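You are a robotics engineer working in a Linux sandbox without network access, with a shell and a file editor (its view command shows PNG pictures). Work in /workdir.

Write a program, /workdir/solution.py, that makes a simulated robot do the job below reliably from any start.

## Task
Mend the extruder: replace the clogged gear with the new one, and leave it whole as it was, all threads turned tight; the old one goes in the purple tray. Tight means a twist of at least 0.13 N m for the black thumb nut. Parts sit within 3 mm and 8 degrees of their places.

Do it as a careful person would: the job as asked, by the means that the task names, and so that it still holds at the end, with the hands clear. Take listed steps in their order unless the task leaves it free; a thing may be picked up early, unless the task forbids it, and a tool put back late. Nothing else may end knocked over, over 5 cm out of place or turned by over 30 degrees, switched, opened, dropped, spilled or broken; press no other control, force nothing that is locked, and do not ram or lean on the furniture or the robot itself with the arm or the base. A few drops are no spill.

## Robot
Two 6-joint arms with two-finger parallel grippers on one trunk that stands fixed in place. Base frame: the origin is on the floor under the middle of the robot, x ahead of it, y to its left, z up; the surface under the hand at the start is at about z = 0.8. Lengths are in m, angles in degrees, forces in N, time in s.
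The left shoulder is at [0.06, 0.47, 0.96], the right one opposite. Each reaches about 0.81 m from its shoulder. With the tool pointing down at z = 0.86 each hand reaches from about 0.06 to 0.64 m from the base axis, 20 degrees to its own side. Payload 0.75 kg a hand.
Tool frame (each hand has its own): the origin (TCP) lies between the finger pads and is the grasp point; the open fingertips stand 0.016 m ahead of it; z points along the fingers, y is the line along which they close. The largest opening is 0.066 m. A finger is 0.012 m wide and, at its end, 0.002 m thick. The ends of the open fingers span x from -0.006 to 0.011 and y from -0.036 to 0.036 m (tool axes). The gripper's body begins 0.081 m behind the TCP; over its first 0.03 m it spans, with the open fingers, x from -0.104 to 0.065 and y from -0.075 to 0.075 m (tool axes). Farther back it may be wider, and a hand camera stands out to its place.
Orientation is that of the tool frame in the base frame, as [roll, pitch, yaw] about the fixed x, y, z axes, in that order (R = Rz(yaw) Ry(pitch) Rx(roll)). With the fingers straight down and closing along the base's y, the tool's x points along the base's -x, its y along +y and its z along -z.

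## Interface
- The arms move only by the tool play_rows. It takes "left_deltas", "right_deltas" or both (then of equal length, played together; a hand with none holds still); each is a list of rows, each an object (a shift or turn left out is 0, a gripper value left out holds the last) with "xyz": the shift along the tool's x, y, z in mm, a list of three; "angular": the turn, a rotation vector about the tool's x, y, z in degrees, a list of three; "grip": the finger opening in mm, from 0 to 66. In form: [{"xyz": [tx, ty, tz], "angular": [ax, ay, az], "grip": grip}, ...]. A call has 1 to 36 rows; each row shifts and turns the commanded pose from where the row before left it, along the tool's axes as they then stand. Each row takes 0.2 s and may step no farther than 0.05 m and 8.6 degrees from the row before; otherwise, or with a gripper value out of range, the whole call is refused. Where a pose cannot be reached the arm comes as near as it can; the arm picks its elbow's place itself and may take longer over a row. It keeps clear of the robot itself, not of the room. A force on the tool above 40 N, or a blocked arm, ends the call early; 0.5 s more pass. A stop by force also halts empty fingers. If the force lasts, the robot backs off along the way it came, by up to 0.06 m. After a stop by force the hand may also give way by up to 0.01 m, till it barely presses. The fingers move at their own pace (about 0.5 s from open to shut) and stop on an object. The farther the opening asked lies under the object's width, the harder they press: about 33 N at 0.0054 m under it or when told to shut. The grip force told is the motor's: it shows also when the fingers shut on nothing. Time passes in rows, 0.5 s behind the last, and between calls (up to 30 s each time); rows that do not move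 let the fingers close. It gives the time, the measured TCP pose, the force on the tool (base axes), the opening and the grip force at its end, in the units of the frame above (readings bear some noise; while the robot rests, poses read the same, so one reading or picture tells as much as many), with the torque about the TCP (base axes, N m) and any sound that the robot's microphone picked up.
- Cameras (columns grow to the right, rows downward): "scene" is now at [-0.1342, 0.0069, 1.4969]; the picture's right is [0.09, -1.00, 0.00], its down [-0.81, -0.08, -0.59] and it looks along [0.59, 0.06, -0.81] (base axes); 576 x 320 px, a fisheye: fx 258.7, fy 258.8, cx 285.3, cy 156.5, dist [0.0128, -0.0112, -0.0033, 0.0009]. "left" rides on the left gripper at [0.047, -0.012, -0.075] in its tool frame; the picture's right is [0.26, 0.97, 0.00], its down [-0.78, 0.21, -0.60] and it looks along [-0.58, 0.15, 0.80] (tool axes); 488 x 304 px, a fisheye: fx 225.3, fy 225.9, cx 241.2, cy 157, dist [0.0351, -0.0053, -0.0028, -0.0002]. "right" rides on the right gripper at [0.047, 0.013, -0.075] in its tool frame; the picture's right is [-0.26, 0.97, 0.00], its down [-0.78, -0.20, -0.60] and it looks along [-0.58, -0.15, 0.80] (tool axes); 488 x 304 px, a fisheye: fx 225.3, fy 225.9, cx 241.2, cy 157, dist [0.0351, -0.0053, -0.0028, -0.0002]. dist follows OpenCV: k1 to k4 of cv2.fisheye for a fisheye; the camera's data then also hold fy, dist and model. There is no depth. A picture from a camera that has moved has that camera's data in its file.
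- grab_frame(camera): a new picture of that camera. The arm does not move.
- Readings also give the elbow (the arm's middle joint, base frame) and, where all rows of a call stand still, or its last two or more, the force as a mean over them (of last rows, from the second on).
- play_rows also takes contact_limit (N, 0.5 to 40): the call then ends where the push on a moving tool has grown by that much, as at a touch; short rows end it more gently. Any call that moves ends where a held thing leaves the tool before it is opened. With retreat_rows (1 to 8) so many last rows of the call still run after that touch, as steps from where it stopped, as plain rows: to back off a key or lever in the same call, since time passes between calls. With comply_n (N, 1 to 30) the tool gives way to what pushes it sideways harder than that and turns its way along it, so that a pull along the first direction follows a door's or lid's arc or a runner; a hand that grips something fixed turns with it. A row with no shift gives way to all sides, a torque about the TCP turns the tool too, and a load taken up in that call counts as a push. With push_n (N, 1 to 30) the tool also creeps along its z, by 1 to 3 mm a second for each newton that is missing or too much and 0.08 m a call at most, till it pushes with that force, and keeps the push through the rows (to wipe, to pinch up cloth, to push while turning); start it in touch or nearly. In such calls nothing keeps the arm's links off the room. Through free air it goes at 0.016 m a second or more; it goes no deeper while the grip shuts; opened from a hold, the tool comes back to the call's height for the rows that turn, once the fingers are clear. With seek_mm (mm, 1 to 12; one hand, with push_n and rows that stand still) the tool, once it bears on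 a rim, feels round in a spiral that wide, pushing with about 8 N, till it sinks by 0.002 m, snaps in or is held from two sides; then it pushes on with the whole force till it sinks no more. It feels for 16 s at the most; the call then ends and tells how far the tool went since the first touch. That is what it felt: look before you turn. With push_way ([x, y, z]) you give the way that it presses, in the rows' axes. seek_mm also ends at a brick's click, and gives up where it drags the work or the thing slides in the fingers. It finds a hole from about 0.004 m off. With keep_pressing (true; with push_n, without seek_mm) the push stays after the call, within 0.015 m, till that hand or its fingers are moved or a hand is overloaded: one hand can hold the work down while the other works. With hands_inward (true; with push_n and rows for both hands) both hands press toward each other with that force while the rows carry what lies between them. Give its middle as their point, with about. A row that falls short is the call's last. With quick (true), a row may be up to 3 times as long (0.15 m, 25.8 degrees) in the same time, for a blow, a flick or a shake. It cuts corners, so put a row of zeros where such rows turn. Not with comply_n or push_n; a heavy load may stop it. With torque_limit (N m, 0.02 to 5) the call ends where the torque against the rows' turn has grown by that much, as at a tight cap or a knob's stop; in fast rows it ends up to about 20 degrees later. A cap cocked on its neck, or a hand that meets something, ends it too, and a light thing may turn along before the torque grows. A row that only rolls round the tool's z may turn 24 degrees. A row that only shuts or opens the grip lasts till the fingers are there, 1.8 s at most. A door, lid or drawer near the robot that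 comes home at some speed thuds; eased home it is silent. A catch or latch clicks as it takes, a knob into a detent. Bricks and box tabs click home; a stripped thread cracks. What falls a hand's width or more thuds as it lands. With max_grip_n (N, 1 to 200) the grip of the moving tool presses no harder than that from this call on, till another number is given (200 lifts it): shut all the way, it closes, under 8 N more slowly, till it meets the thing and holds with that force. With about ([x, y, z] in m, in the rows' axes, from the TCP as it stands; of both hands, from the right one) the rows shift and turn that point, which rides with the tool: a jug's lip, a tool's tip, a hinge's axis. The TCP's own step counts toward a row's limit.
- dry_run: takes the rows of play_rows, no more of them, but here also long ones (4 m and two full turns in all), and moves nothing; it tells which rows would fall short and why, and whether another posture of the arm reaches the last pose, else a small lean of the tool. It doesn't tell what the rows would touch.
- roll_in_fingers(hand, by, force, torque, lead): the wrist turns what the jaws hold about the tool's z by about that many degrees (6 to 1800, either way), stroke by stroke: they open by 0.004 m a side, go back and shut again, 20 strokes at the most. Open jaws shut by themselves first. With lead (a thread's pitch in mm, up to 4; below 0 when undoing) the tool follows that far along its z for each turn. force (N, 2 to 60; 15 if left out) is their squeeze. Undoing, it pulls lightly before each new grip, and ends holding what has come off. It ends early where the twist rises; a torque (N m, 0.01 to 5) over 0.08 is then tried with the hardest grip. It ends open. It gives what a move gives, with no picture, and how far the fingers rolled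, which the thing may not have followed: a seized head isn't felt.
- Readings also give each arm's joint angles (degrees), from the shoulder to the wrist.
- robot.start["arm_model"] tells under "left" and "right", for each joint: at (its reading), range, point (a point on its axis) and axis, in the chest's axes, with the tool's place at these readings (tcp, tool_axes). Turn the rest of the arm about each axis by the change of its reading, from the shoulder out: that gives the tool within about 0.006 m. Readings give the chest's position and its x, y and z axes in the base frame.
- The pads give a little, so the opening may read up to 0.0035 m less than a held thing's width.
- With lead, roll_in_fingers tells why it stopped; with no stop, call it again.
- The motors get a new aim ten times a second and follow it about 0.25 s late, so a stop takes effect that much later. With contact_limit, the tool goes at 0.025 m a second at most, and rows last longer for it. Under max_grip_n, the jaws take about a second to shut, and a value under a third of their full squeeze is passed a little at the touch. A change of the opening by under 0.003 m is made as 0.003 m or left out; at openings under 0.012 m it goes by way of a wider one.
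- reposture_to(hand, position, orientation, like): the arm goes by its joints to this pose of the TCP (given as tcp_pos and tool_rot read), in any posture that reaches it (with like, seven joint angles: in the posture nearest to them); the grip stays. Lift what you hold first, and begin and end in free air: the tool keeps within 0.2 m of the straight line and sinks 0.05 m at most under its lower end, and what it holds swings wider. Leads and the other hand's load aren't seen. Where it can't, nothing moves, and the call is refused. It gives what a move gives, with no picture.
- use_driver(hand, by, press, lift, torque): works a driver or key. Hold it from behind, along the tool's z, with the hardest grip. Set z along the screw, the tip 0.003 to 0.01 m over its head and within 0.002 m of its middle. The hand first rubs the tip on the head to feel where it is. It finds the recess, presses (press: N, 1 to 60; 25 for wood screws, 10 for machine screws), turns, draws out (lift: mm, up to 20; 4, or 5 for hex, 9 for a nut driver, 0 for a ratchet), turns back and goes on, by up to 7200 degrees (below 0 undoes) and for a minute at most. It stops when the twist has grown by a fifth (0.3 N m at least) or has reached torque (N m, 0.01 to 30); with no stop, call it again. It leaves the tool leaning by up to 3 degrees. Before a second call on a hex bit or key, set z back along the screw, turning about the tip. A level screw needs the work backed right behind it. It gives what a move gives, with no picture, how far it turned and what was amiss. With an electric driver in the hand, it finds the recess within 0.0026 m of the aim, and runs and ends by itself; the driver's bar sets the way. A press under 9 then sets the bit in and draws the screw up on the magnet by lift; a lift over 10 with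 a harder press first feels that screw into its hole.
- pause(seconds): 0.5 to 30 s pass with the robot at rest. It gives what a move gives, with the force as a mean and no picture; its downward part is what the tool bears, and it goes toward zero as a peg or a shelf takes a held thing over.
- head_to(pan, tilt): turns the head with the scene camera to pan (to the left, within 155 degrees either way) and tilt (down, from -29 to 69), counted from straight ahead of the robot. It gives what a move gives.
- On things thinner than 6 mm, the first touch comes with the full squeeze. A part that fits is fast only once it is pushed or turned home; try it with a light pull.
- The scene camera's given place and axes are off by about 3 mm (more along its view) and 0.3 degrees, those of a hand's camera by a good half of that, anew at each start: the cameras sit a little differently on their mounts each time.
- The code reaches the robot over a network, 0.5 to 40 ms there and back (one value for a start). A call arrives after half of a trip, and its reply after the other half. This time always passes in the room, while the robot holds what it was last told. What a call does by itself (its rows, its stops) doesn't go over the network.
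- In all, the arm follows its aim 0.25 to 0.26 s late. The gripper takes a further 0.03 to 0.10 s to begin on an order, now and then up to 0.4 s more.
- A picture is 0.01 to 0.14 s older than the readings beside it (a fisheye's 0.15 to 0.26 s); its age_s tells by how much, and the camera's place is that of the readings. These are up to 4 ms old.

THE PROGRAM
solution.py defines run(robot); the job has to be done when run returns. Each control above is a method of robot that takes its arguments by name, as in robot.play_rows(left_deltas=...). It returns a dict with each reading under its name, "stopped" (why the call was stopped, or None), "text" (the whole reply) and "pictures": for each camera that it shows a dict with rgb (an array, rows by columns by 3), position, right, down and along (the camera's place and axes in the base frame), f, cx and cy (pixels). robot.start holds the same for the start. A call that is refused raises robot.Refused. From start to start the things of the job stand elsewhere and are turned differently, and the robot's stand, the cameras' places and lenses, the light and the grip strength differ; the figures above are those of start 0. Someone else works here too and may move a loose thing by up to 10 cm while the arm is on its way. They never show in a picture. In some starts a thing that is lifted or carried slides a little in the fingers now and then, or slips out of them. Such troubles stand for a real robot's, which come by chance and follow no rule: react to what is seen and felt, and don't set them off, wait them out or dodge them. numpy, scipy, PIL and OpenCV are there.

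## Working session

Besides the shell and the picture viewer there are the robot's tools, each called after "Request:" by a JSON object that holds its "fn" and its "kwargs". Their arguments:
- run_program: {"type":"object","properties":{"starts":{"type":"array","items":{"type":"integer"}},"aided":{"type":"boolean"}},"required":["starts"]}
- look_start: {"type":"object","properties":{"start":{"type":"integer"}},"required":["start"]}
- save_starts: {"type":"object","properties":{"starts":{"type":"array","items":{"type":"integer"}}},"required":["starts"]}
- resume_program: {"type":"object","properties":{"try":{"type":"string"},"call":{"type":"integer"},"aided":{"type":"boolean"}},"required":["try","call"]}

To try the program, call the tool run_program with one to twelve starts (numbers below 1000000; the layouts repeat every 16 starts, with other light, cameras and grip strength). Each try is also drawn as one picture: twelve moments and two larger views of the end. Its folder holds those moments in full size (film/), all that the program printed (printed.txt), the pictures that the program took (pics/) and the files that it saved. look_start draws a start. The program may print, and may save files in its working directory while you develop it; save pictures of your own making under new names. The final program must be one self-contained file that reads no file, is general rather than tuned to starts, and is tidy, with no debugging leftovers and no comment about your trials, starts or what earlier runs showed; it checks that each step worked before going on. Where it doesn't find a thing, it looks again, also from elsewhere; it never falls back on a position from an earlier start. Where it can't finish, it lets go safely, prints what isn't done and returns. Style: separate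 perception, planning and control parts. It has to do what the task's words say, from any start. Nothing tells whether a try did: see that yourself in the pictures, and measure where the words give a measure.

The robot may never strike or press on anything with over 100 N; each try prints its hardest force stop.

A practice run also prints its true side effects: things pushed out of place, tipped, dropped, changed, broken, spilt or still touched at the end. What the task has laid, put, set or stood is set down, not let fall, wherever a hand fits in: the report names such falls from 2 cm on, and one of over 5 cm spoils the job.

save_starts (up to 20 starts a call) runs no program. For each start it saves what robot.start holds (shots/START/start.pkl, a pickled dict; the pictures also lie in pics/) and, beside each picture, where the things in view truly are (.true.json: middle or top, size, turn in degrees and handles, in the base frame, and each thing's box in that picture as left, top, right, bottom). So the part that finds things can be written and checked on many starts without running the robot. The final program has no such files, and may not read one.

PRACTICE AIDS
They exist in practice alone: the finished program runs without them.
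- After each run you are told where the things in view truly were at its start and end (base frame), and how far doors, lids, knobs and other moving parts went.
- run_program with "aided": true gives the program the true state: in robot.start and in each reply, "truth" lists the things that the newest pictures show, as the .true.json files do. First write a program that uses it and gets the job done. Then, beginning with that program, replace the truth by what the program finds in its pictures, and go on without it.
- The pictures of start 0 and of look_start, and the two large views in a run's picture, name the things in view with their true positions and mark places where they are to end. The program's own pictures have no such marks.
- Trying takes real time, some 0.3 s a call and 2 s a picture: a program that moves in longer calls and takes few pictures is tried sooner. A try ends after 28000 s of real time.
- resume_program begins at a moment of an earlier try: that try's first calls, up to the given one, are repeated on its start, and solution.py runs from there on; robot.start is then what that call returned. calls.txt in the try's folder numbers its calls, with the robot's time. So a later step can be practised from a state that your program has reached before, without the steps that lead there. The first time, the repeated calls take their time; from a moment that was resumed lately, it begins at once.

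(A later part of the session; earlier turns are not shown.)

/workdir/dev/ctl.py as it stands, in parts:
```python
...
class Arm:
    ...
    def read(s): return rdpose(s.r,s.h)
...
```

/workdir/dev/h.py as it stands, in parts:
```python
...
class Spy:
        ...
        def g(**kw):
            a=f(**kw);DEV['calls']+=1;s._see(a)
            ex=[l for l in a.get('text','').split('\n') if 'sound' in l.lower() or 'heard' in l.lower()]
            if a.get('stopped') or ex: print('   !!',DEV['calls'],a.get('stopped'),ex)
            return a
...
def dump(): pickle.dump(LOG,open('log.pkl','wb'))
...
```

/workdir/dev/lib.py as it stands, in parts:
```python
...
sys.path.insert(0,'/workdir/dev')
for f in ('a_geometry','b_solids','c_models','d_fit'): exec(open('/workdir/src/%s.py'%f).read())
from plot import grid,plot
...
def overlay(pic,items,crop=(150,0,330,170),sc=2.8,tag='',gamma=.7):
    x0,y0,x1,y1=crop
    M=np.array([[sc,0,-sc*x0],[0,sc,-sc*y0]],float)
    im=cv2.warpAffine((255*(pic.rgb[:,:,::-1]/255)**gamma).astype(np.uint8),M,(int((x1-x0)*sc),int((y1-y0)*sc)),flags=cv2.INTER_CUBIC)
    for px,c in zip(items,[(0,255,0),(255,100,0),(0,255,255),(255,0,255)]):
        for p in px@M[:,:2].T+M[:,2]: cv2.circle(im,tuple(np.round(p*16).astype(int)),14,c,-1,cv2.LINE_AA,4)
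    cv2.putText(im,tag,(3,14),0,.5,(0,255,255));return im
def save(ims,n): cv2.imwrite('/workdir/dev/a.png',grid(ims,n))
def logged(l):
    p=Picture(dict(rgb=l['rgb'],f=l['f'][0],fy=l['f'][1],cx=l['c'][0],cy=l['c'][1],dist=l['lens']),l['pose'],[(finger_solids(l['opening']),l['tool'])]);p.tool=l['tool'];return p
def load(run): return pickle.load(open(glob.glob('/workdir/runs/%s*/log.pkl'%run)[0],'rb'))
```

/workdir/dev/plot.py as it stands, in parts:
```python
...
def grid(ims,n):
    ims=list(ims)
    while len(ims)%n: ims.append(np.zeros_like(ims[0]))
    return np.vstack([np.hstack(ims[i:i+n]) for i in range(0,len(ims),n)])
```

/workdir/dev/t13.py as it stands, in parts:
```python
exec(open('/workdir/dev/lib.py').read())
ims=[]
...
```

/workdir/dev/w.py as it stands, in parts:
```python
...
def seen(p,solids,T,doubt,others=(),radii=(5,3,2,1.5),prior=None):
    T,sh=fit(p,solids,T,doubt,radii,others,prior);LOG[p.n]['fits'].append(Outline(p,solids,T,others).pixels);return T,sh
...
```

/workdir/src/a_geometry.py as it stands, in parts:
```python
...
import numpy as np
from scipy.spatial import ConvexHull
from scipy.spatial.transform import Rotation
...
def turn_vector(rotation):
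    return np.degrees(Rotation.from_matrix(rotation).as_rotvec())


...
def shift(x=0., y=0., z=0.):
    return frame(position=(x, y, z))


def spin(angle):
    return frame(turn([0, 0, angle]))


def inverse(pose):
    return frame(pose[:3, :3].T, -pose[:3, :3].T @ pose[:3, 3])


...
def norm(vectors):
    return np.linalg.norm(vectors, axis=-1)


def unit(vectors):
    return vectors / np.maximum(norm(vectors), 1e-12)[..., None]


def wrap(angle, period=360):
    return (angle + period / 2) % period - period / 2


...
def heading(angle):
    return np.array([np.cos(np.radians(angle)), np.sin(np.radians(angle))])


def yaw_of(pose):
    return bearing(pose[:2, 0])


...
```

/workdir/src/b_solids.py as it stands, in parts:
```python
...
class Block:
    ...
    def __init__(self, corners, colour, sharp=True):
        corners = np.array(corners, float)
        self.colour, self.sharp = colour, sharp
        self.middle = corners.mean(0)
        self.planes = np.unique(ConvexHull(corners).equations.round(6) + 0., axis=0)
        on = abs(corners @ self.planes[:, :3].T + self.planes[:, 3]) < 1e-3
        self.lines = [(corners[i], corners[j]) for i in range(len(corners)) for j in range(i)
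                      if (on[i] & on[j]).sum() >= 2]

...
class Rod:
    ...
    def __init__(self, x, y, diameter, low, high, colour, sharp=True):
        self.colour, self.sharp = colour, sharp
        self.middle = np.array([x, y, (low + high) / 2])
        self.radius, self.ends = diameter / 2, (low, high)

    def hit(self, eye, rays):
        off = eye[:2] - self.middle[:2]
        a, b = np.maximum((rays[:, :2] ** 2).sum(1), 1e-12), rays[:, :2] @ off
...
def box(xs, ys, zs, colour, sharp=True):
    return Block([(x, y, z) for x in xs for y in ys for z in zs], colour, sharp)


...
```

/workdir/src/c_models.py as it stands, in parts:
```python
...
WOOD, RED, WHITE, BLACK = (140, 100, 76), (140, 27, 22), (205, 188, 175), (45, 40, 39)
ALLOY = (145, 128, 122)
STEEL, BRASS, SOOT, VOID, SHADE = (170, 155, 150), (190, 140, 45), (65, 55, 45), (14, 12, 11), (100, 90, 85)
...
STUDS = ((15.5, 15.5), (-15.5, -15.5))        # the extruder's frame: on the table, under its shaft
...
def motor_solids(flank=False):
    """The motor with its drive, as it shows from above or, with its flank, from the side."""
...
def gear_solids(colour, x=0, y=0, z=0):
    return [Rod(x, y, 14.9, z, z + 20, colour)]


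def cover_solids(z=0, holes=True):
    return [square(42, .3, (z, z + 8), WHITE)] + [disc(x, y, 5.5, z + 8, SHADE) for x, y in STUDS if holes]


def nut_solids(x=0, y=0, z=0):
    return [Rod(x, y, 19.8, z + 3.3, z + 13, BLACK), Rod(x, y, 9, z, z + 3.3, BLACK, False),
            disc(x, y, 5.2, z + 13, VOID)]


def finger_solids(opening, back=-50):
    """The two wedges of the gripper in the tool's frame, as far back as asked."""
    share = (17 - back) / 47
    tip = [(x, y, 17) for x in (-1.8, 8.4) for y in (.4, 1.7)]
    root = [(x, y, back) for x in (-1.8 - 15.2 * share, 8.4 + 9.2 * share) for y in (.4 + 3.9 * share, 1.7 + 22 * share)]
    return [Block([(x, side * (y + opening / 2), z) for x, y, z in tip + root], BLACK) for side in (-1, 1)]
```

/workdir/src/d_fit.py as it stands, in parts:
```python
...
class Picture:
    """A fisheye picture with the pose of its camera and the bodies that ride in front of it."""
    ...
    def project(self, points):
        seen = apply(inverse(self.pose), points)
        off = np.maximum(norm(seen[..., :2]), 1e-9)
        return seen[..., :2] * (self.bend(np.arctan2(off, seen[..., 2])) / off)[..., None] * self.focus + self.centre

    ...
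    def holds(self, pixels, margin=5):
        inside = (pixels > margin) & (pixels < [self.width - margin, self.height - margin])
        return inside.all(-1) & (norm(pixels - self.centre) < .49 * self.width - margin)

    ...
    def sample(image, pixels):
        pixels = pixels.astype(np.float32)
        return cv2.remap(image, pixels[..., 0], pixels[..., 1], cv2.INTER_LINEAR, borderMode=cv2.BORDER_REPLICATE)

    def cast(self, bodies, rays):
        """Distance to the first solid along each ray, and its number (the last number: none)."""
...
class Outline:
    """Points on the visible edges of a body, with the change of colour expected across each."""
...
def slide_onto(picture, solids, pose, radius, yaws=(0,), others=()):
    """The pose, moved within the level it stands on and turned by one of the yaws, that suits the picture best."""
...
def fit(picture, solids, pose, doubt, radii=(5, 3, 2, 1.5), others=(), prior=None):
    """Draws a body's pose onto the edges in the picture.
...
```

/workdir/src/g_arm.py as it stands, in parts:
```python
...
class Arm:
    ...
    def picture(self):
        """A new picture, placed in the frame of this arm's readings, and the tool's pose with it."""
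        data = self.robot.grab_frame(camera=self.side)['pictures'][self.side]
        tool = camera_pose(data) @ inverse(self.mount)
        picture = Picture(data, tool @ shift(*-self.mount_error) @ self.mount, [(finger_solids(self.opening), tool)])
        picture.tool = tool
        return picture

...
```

View /workdir/dev/a.png

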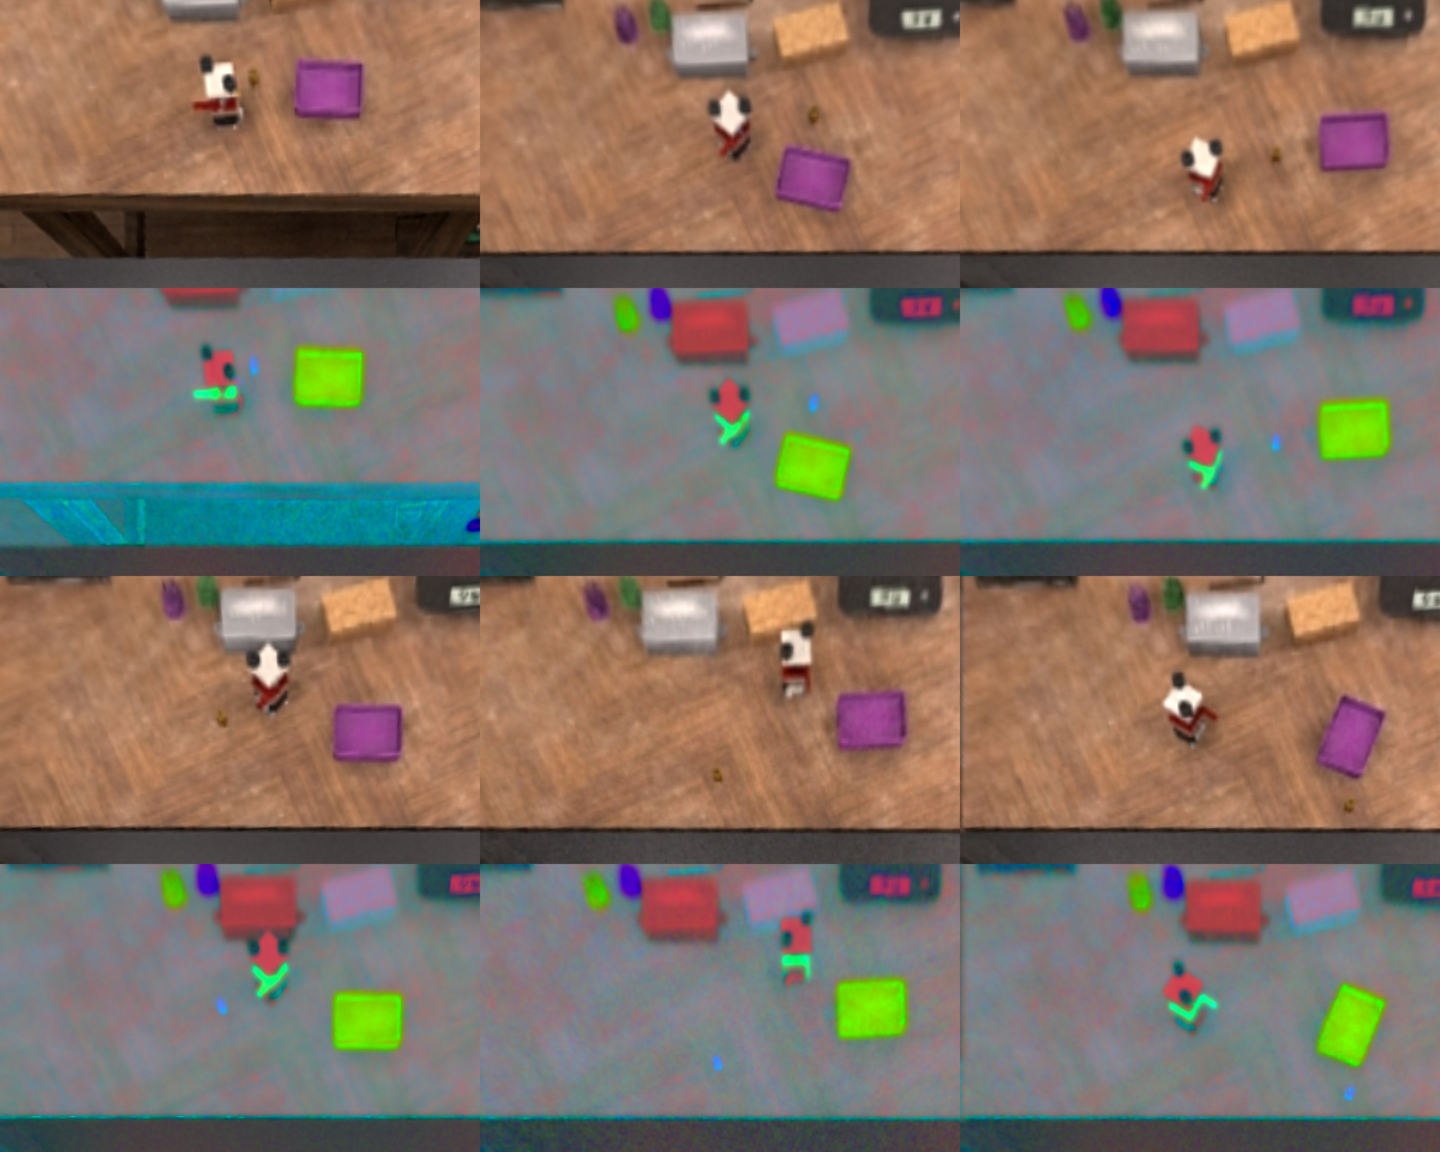

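```bash
cd /workdir && cat >> src/c_models.py <<'E'
E
python3 - <<'E'
s=open('/workdir/src/c_models.py').read()
s=s.replace("ALLOY = (145, 128, 122)","ALLOY, PURPLE = (145, 128, 122), (125, 40, 110)")
s=s.replace('''def finger_solids(''','''def tray_solids():
    return [box((-55, 55), (-40, 40), (0, 22), PURPLE)]


def finger_solids(''')
open('/workdir/src/c_models.py','w').write(s)
E
cat > src/e_find.py <<'E'
# ---------------------------------------------------------------- perception: finding things on the table

def tints(colours, wood):
    """How much lighter, redder and yellower than the table's wood the colours are."""
    change = np.log(np.asarray(colours, np.float32) + 8) - np.log(np.asarray(wood, np.float32) + 8)
    return change @ np.array([[.15, 1, 0], [.15, -1, 1], [.15, 0, -1]], np.float32)


class TopView:
    """A picture laid out flat on a level, as tints on a square grid."""

    def __init__(self, picture, middle, radius, level, cell):
        self.picture, self.cell = picture, cell
        steps = np.arange(-radius, radius + .1, cell)
        xs, ys = np.meshgrid(middle[0] + steps, middle[1] + steps, indexing='ij')
        self.points = np.stack([xs, ys, 0 * xs + level], -1)
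        pixels = picture.project(self.points)
        self.seen = picture.holds(pixels) & ~self.covers(picture.riders)
        colours = Picture.sample(picture.rgb, pixels)
        shown = colours[self.seen]
        brown = shown[(shown[:, 0] > 1.12 * shown[:, 1]) & (shown[:, 1] > 1.05 * shown[:, 2])]
        bright = brown[brown[:, 0] >= .6 * np.percentile(brown[:, 0], 90)] if len(brown) > 20 else [WOOD]
        self.tints = tints(colours, np.median(bright, 0)) * self.seen[..., None]

    def first_hits(self, bodies, points):
        rays = unit(points.reshape(-1, 3) - self.picture.pose[:3, 3])
        return self.picture.cast(bodies, rays)[1].reshape(points.shape[:2])

    def covers(self, bodies):
        return self.first_hits(bodies, self.points) < sum(len(solids) for solids, _ in bodies)

    def blank(self, bodies, margin=5):
        """Leaves out what is known already."""
        covered = ndimage.binary_dilation(self.covers(bodies), iterations=int(margin / self.cell) + 1)
        self.seen &= ~covered
        self.tints[covered] = 0

    def likeness(self, solids, pose, size):
        """For each cell, how like the body the view is if the body stands there."""
        half = int(size / self.cell)
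        steps = self.cell * np.arange(-half, half + 1)
        patch = np.stack(np.meshgrid(pose[0, 3] + steps, pose[1, 3] + steps, self.points[0, 0, 2], indexing='ij'), -1)
        hits = self.first_hits([(solids, pose)], patch[:, :, 0])
        blur = .8 * norm(pose[:3, 3] - self.picture.pose[:3, 3]) / self.picture.focus[0] / self.cell
        model = cv2.GaussianBlur(tints([solid.colour for solid in solids] + [WOOD], WOOD)[hits], (0, 0), blur)
        window = ndimage.binary_dilation(hits < len(solids), iterations=int(6 / self.cell)).astype(np.float32)

        def summed(image, kernel):
            return cv2.filter2D(np.ascontiguousarray(image), -1, kernel, borderType=cv2.BORDER_CONSTANT)

        shared = sum(summed(self.tints[..., i], model[..., i].copy()) for i in range(3))
        return 2 * shared / ((model ** 2).sum() + summed((self.tints ** 2).sum(-1), window) + 1e-6)

    def best_places(self, solids, pose, size, yaws=(0,), count=3):
        """The poses that suit the view best, with their likeness; the body keeps its height and tilt."""
        turned = [pose @ spin(yaw) for yaw in yaws]
        scores = np.array([self.likeness(solids, trial, size) for trial in turned])
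        places = []
        for _ in range(count):
            k, i, j = np.unravel_index(scores.argmax(), scores.shape)
            places.append((shift(*(self.points[i, j, :2] - pose[:2, 3])) @ turned[k], scores[k, i, j]))
            scores[:, norm(self.points - self.points[i, j]) < .6 * size] = -1
        return places


def candidates(picture, solids, guess, radius, period, known=(), count=3):
    """Where a body may stand within the radius of a guess, the likeliest place first; period 0 means round."""
    corners = np.vstack([solid.extent() for solid in solids])
    level = guess[2, 3] + .8 * corners[:, 2].max()
    size = norm(corners[:, :2]).max() + .6 * corners[:, 2].max() + 8
    cell = float(np.clip(.7 * norm(guess[:3, 3] - picture.pose[:3, 3]) / picture.focus[0], 1.2, 2.5))
    view = TopView(picture, guess[:2, 3], radius + size / 2, level, cell)
    view.blank(known)
    found = []
    for pose, _ in view.best_places(solids, guess, size, range(0, max(period, 1), 15), count):
        near = TopView(picture, pose[:2, 3], size + 20, level, cell)
        near.blank(known)
        found += near.best_places(solids, pose, size, range(-12, 13, 3) if period else (0,), 1)
    return sorted(found, key=lambda place: -place[1])
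E
python3 - <<'E'
s=open('/workdir/src/b_solids.py').read()
s=s.replace("        self.middle = corners.mean(0)\n","        self.corners, self.middle = corners, corners.mean(0)\n")
s=s.replace("        self.radius, self.ends = diameter / 2, (low, high)\n","""        self.radius, self.ends = diameter / 2, (low, high)
        self.corners = np.array([[*(self.middle[:2] + self.radius * heading(angle)), z]
                                 for angle in range(0, 360, 45) for z in self.ends])
""")
open('/workdir/src/b_solids.py','w').write(s)
s=open('/workdir/src/e_find.py').read().replace("solid.extent()","solid.corners");open('/workdir/src/e_find.py','w').write(s)
s=open('/workdir/src/a_geometry.py').read().replace("from scipy.spatial import ConvexHull","from scipy import ndimage\nfrom scipy.spatial import ConvexHull");open('/workdir/src/a_geometry.py','w').write(s)
s=open('/workdir/dev/lib.py').read().replace("'d_fit')","'d_fit','e_find')");open('/workdir/dev/lib.py','w').write(s)
E
cat > dev/t14.py <<'E'
exec(open('/workdir/dev/lib.py').read());import json
whole=motor_solids(True)+gear_solids(SOOT,z=44)+cover_solids(65,False)+nut_solids(*STUDS[0],73)+nut_solids(*STUDS[1],73)
TR={}
for i in range(16):
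    t={}
    for c in ('scene','left','right'):
        j=json.load(open('shots/%d/pics/000_%s.true.json'%(i,c)));j=j if isinstance(j,list) else j.get('things',j)
        for x in j:
            if 'centre' in x: t[x['name']]=x
    TR[i]=t
pickle.dump(TR,open('dev/truths.pkl','wb'))
sets=[(i,pickle.load(open('shots/%d/start.pkl'%i,'rb'))['pictures']['scene']) for i in range(16)]+[(n,pickle.load(open('runs/025_start%d/survey.pkl'%n,'rb'))['scene']) for n in (16,17,19,20,21,23)]
for n,d in sets:
    p=Picture(d);t0=time.time();out=[];known=[]
    for name,solids,per in (('extruder cover',whole,360),('purple tray',tray_solids(),180),('new gear',gear_solids(BRASS),0)):
        c=candidates(p,solids,shift(380,40,800),300,per,known);T=c[0][0];known.append((solids,T));tr=TR[n%16].get(name)
        out.append('%s %.2f/%.2f'%(name[:3],c[0][1],c[1][1])+(' e(%d,%d) %d'%(*(T[:2,3]-1000*np.array(tr['centre'][:2])),wrap(yaw_of(T)-tr['yaw'],per or 1e-9)) if tr else ' at(%d,%d)'%tuple(T[:2,3])))
    print(n,' | '.join(out),'%.1fs'%(time.time()-t0))
E
python3 dev/t14.py
```

```text
0 ext 0.89/0.50 e(1,1) 0 | pur 0.92/0.92 e(2,1) -1 | new 0.67/0.39 e(0,1) 0 2.7s
1 ext 0.86/0.39 e(1,0) -1 | pur 0.92/0.87 e(3,0) 1 | new 0.79/0.75 e(284,137) 0 2.3s
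2 ext 0.89/0.73 e(0,-2) 1 | pur 0.92/0.87 e(3,-4) -1 | new 0.40/0.13 e(186,-52) 0 2.3s
3 ext 0.90/0.36 e(6,1) 0 | pur 0.92/0.92 e(8,0) 0 | new 0.79/0.77 e(359,158) 0 2.3s
4 ext 0.88/0.33 e(3,2) 1 | pur 0.91/0.91 e(6,4) -2 | new 0.80/0.79 e(329,-86) 0 2.3s
5 ext 0.88/0.85 e(1,-3) -2 | pur 0.91/0.91 e(1,-3) 0 | new 0.77/0.34 e(0,-3) 0 2.3s
6 ext 0.91/0.73 e(0,4) 0 | pur 0.93/0.93 e(1,2) 0 | new 0.77/0.76 at(702,184) 2.2s
7 ext 0.91/0.35 e(1,8) 0 | pur 0.92/0.92 e(1,6) 0 | new 0.76/0.39 e(461,203) 0 2.3s
8 ext 0.87/0.37 e(-2,7) -4 | pur 0.89/0.89 e(1,9) 0 | new 0.82/0.80 e(398,70) 0 2.2s
9 ext 0.88/0.35 e(1,0) 1 | pur 0.91/0.91 e(4,1) 0 | new 0.74/0.26 e(5,0) 0 2.2s
10 ext 0.86/0.36 e(5,0) -4 | pur 0.93/0.93 e(7,-2) 0 | new 0.76/0.76 e(7,0) 0 2.2s
11 ext 0.86/0.75 e(0,5) -2 | pur 0.92/0.92 e(0,6) 0 | new 0.76/0.74 e(1,6) 0 2.3s
12 ext 0.91/0.41 e(-1,2) 1 | pur 0.92/0.92 e(-1,2) 0 | new 0.78/0.78 e(382,-101) 0 2.2s
13 ext 0.88/0.36 e(-4,4) 1 | pur 0.92/0.92 e(-2,4) -3 | new 0.82/0.81 e(-4,6) 0 2.3s
14 ext 0.91/0.40 e(2,3) -2 | pur 0.92/0.91 e(1,4) 2 | new 0.81/0.79 e(4,5) 0 2.2s
15 ext 0.86/0.33 e(-5,-2) 4 | pur 0.92/0.92 e(-2,-3) -3 | new 0.70/0.38 e(-4,-4) 0 2.2s
16 ext 0.90/0.35 e(-2,0) 0 | pur 0.92/0.92 e(-1,1) 2 | new 0.74/0.22 e(-1,1) 0 2.3s
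17 ext 0.85/0.35 e(0,1) -4 | pur 0.92/0.92 e(4,1) 1 | new 0.78/0.74 e(287,140) 0 2.3s
19 ext 0.87/0.34 e(2,0) 0 | pur 0.92/0.92 e(6,-3) 0 | new 0.74/0.74 e(355,156) 0 2.3s
20 ext 0.90/0.35 e(4,8) 1 | pur 0.92/0.92 e(5,4) 1 | new 0.78/0.54 e(3,8) 0 2.3s
21 ext 0.87/0.68 e(1,1) 1 | pur 0.92/0.92 e(2,1) 0 | new 0.82/0.80 e(423,32) 0 2.4s
23 ext 0.85/0.35 e(0,-1) -2 | pur 0.92/0.92 e(-1,0) 1 | new 0.89/0.60 e(452,493) 0 3.2s
```

```bash
cd /workdir && cat > dev/t15.py <<'E'
exec(open('/workdir/dev/lib.py').read())
TR=pickle.load(open('dev/truths.pkl','rb'));print([(i,[round(1000*v) for v in TR[i]['new gear']['centre'][:2]]) for i in TR if 'new gear' in TR[i]])
whole=motor_solids()+gear_solids(SOOT,z=44)+cover_solids(65,False)+nut_solids(*STUDS[0],73)+nut_solids(*STUDS[1],73);ims=[]
def test(p,solids,g,per,tag,D):
    t0=time.time();c=candidates(p,solids,g,120,per);o=[];px=[]
    for T,sc in c:
        T,s2=slide_onto(p,solids,T,6);T,sh=fit(p,solids,T,D);o.append('%.2f %.2f %.2f (%d,%d,%d)'%(sc,s2,sh,*(T[:3,3]-g[:3,3])));px.append(Outline(p,solids,T).pixels)
    print(tag,' | '.join(o),'%.1fs'%(time.time()-t0));return px
for n in (16,17,19,20,21,23):
    L=load('025_start%d'%n);t=TR[n%16]
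    p=logged(L[0]);test(p,whole,shift(*1000*np.array(t['extruder cover']['centre'][:2]),800)@spin(t['extruder cover']['yaw']),360,'%d motor'%n,(5,5,4,2,2,5))
    p=logged(L[1]);px=test(p,gear_solids(BRASS),shift(*1000*np.array(t['new gear']['centre'][:2]),800),0,'%d gear'%n,(5,5,3,1,1,.01))
    c=px[0].mean(0);ims.append(overlay(p,px[:1],(c[0]-25,c[1]-25,c[0]+25,c[1]+25),5,str(n)))
    print('   colour',Picture.sample(p.rgb,np.array([[c,c+[0,5],c+[0,-5],c+[20,0]]]))[0].round().tolist())
L=load('021')
test(logged(L[13]),nut_solids(),shift(380,219,800),0,'nut',(5,5,3,1,1,.01));test(logged(L[5]),nut_solids(),shift(380,219,800),0,'nut',(5,5,3,1,1,.01))
test(logged(L[5]),cover_solids(),shift(430,207,800),180,'cover',(5,5,3,1,1,5))
save(ims,6)
L=load('022');ck=pickle.load(open('runs/021_start7/ck_cover.pkl','rb'));M=ck['M'];on=motor_solids()+gear_solids(SOOT,z=44)+cover_solids(65,False)
tot=dict(zip(range(11,25),[45,45,345,645,945,1245,1545,1605,1665,1725,1785,1845,1845,1905]))
for i in tot:
    p=logged(L[i]);z=77.5-tot[i]/450;o=[]
    M,s=fit(p,on,M,(3,3,2,.4,.4,4),others=[(nut_solids(15.5,15.5,z),M)])
    for z0 in (73,77.5):
        T,s2=fit(p,nut_solids(),M@shift(15.5,15.5,z0),(.1,.1,3,.01,.01,.01),others=[(on,M)]);o.append('%.2f %.2f'%((inverse(M)@T)[2,3]-z,s2))
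    T,s2=fit(p,nut_solids(),M@shift(15.5,15.5,z),(1,1,3,.01,.01,.01),others=[(on,M)])
    print(i,L[i]['tag'],'%.2f'%s,'z %.2f'%z,o,(inverse(M)@T)[:3,3]-[15.5,15.5,z],M[:3,3],turn_vector(M[:3,:3]))
E
python3 dev/t15.py
```

```text
[(0, [485, 76]), (1, [417, -56]), (2, [463, 88]), (3, [351, -25]), (4, [372, 121]), (5, [281, 102]), (7, [233, -148]), (8, [301, 172]), (9, [355, 153]), (10, [335, 161]), (11, [240, 204]), (12, [319, 287]), (13, [330, 88]), (14, [415, 78]), (15, [473, 287])]
16 motor 0.29 0.20 0.08 (98,128,0) | 0.23 0.20 0.10 (-76,-123,4) | 0.18 0.17 0.11 (-158,235,0) 2.6s
16 gear 0.10 0.07 0.00 (-130,-57,0) | 0.08 0.07 0.00 (-130,-57,0) | 0.08 0.07 0.00 (-130,-57,0) 0.1s
   colour [[146.0, 111.0, 89.0], [143.0, 109.0, 86.0], [131.0, 99.0, 78.0], [127.0, 95.0, 75.0]]
17 motor 0.68 0.97 0.77 (3,7,0) | 0.43 0.86 0.60 (6,10,0) | 0.33 0.17 0.15 (-45,-25,0) 2.4s
17 gear 0.52 0.63 0.00 (-20,34,0) | 0.51 -1.00 0.00 (-18,35,0) | 0.49 -1.00 0.00 (-18,35,0) 0.1s
   colour [[89.0, 63.0, 30.0], [46.0, 37.0, 21.0], [120.0, 94.0, 71.0], [144.0, 111.0, 78.0]]
19 motor 0.85 0.90 0.69 (0,-21,2) | 0.65 0.65 0.42 (-6,-26,0) | 0.62 0.66 0.63 (1,-22,2) 2.5s
19 gear 0.79 0.88 0.72 (-27,-62,0) | 0.77 0.88 0.72 (-27,-62,0) | 0.76 0.86 0.64 (-26,-57,0) 0.1s
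   colour [[91.0, 62.0, 18.0], [103.0, 79.0, 56.0], [97.0, 72.0, 52.0], [120.0, 91.0, 64.0]]
20 motor 0.38 0.37 0.24 (-35,-38,-1) | 0.34 0.42 0.21 (-63,-50,-6) | 0.33 0.24 0.16 (-78,-43,0) 2.1s
20 gear 0.06 0.56 0.27 (9,-128,0) | 0.06 0.56 0.27 (9,-128,0) | 0.04 0.27 0.15 (-14,-57,10) 0.1s
   colour [[126.0, 94.0, 71.0], [72.0, 57.0, 45.0], [123.0, 91.0, 69.0], [119.0, 87.0, 65.0]]
21 motor 0.35 0.40 0.26 (-57,65,0) | 0.34 0.20 0.20 (-69,50,3) | 0.33 0.43 0.38 (-59,57,3) 1.8s
21 gear 0.04 0.05 0.00 (1,-82,0) | 0.03 0.06 0.00 (-22,-110,0) | 0.02 0.06 0.00 (-32,-118,0) 0.1s
   colour [[129.0, 97.0, 69.0], [128.0, 97.0, 68.0], [130.0, 98.0, 70.0], [100.0, 72.0, 53.0]]
23 motor 0.85 0.96 0.93 (-36,-6,1) | 0.78 0.86 0.94 (-36,-6,0) | 0.76 0.90 0.93 (-36,-6,0) 2.8s
23 gear 0.77 0.92 0.87 (-4,6,0) | 0.77 0.92 0.87 (-4,6,0) | 0.76 0.92 0.87 (-3,5,0) 0.1s
   colour [[218.0, 177.0, 96.0], [93.0, 61.0, 33.0], [97.0, 65.0, 34.0], [137.0, 94.0, 64.0]]
nut 0.88 0.70 0.69 (4,-2,2) | 0.82 0.77 0.72 (-45,6,0) | 0.45 0.44 0.33 (-15,-76,0) 0.1s
nut 0.83 0.77 0.74 (6,4,0) | 0.83 0.86 0.84 (-43,13,0) | 0.46 0.36 0.30 (-15,-68,0) 0.1s
cover 0.97 1.00 0.96 (3,-2,0) | 0.96 1.00 0.96 (3,-2,0) | 0.91 0.62 0.80 (3,-2,0) 0.4s
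11 open 0.80 z 77.40 ['-0.38 0.92', '-0.34 0.92'] [ 0.06  0.13 -0.57] [350.95 127.44 799.53] [ -0.1    0.36 -18.28]
12 back 0.79 z 77.40 ['0.41 0.22', '0.52 0.24'] [-1.24 -0.1  -0.61] [352.92 126.6  799.97] [ -0.16   0.12 -18.46]
13 back 0.83 z 76.73 ['0.11 0.24', '0.35 0.26'] [-1.18 -0.17 -0.96] [352.76 126.49 800.5 ] [ -0.52  -0.13 -18.79]
14 back 0.85 z 76.07 ['-0.31 0.24', '-0.16 0.20'] [-1.03 -0.27 -1.18] [353.22 127.76 800.68] [ -0.66  -0.45 -19.68]
15 back 0.90 z 75.40 ['-0.71 0.92', '-0.68 0.92'] [-0.52  0.   -1.17] [352.48 127.95 800.59] [ -0.77  -0.97 -17.61]
16 back 0.90 z 74.73 ['0.94 0.26', '1.08 0.27'] [-1.22 -0.1  -0.51] [353.81 130.18 799.86] [ -0.51  -0.58 -20.69]
17 back 0.93 z 74.07 ['0.72 0.66', '0.78 0.69'] [-1.   0.2 -0.6] [352.95 130.69 799.99] [ -0.37  -0.69 -18.74]
18 t1605 0.85 z 73.93 ['-0.51 0.95', '-0.48 0.95'] [ 0.14  0.46 -1.2 ] [350.07 131.23 800.12] [ -0.63  -0.76 -18.72]
19 t1665 0.89 z 73.80 ['-0.74 0.98', '-0.69 1.00'] [ 0.63  0.13 -1.71] [350.47 132.31 800.3 ] [ -0.95  -1.62 -18.98]
20 t1725 0.96 z 73.67 ['-0.49 0.96', '-0.43 0.96'] [ 0.63 -0.45 -1.58] [351.79 134.07 800.18] [ -0.62  -1.76 -19.09]
21 t1785 0.88 z 73.53 ['-0.65 0.74', '-0.61 0.74'] [-0.36 -1.18 -2.19] [353.47 134.38 800.92] [ -0.55  -1.88 -19.37]
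22 t1845 0.93 z 73.40 ['-0.58 0.95', '-0.53 0.95'] [-0.69 -0.2  -1.57] [354.56 132.28 800.53] [ -0.53  -1.96 -18.28]
23 back 0.96 z 73.40 ['-0.06 0.91', '-0.03 0.92'] [-0.54  0.29 -0.83] [352.75 131.1  800.13] [ -0.33  -1.5  -18.03]
24 t1905 0.94 z 73.27 ['-1.25 0.89', '-1.22 0.89'] [-0.32  0.33 -1.56] [350.16 131.76 800.1 ] [ -0.52  -1.04 -16.85]
```

View /workdir/dev/a.png

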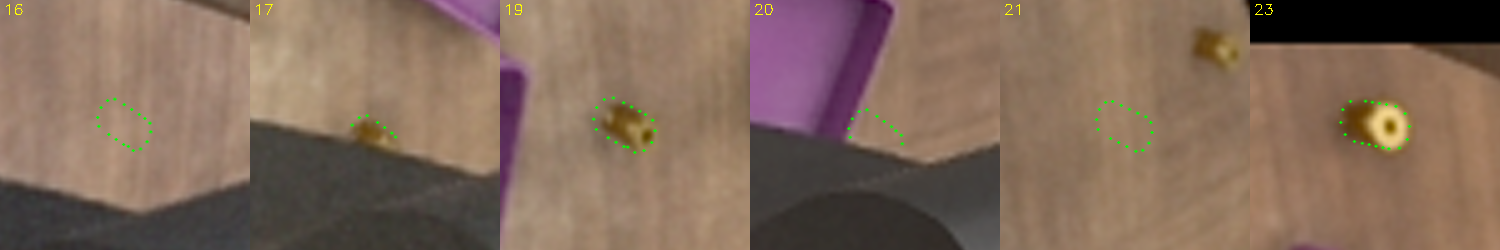

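```bash
cd /workdir; ls; ls src dev runs | head -120; wc -l src/*.py dev/w.py dev/h.py
```

```text
__pycache__
dev
pics
runs
shots
solution.py
src
start0
dev:
a.png
am.py
arm.py
ctl.py
e10.py
e11.py
e12.py
e13.py
e14.py
e15.py
e16.py
e17.py
e18.py
e2.py
e3.py
e4.py
e5.py
e6.py
e7.py
e8.py
e9.py
h.py
kin.py
lib.py
m_left.png
m_right.png
m_scene.png
mk.sh
plot.py
res.py
show.py
t1.py
t10.py
t11.py
t12.py
t13.py
t14.py
t15.py
t2.py
t3.py
t4.py
t5.py
t6.py
t7.py
t8.py
t9.py
tab.py
truths.pkl
vis.py
w.py
x.py

runs:
002_start1
003_start0
004_start0
005_start1
005_start5
006_start0
007_start0
008_start0
009_start0
010_start0
011_start0
012_start0
013_start0
014_start7
015_start7
016_start7
017_start7
018_start7
019_start7
020_start7
021_start7
022_start7
023_start7
024_start7
025_start16
025_start17
025_start18
025_start19
025_start20
025_start21
025_start22
025_start23

src:
a_geometry.py
b_solids.py
c_models.py
d_fit.py
e_find.py
g_arm.py
   87 src/a_geometry.py
   84 src/b_solids.py
   56 src/c_models.py
  171 src/d_fit.py
   79 src/e_find.py
  193 src/g_arm.py
   49 dev/w.py
   49 dev/h.py
  768 total
```

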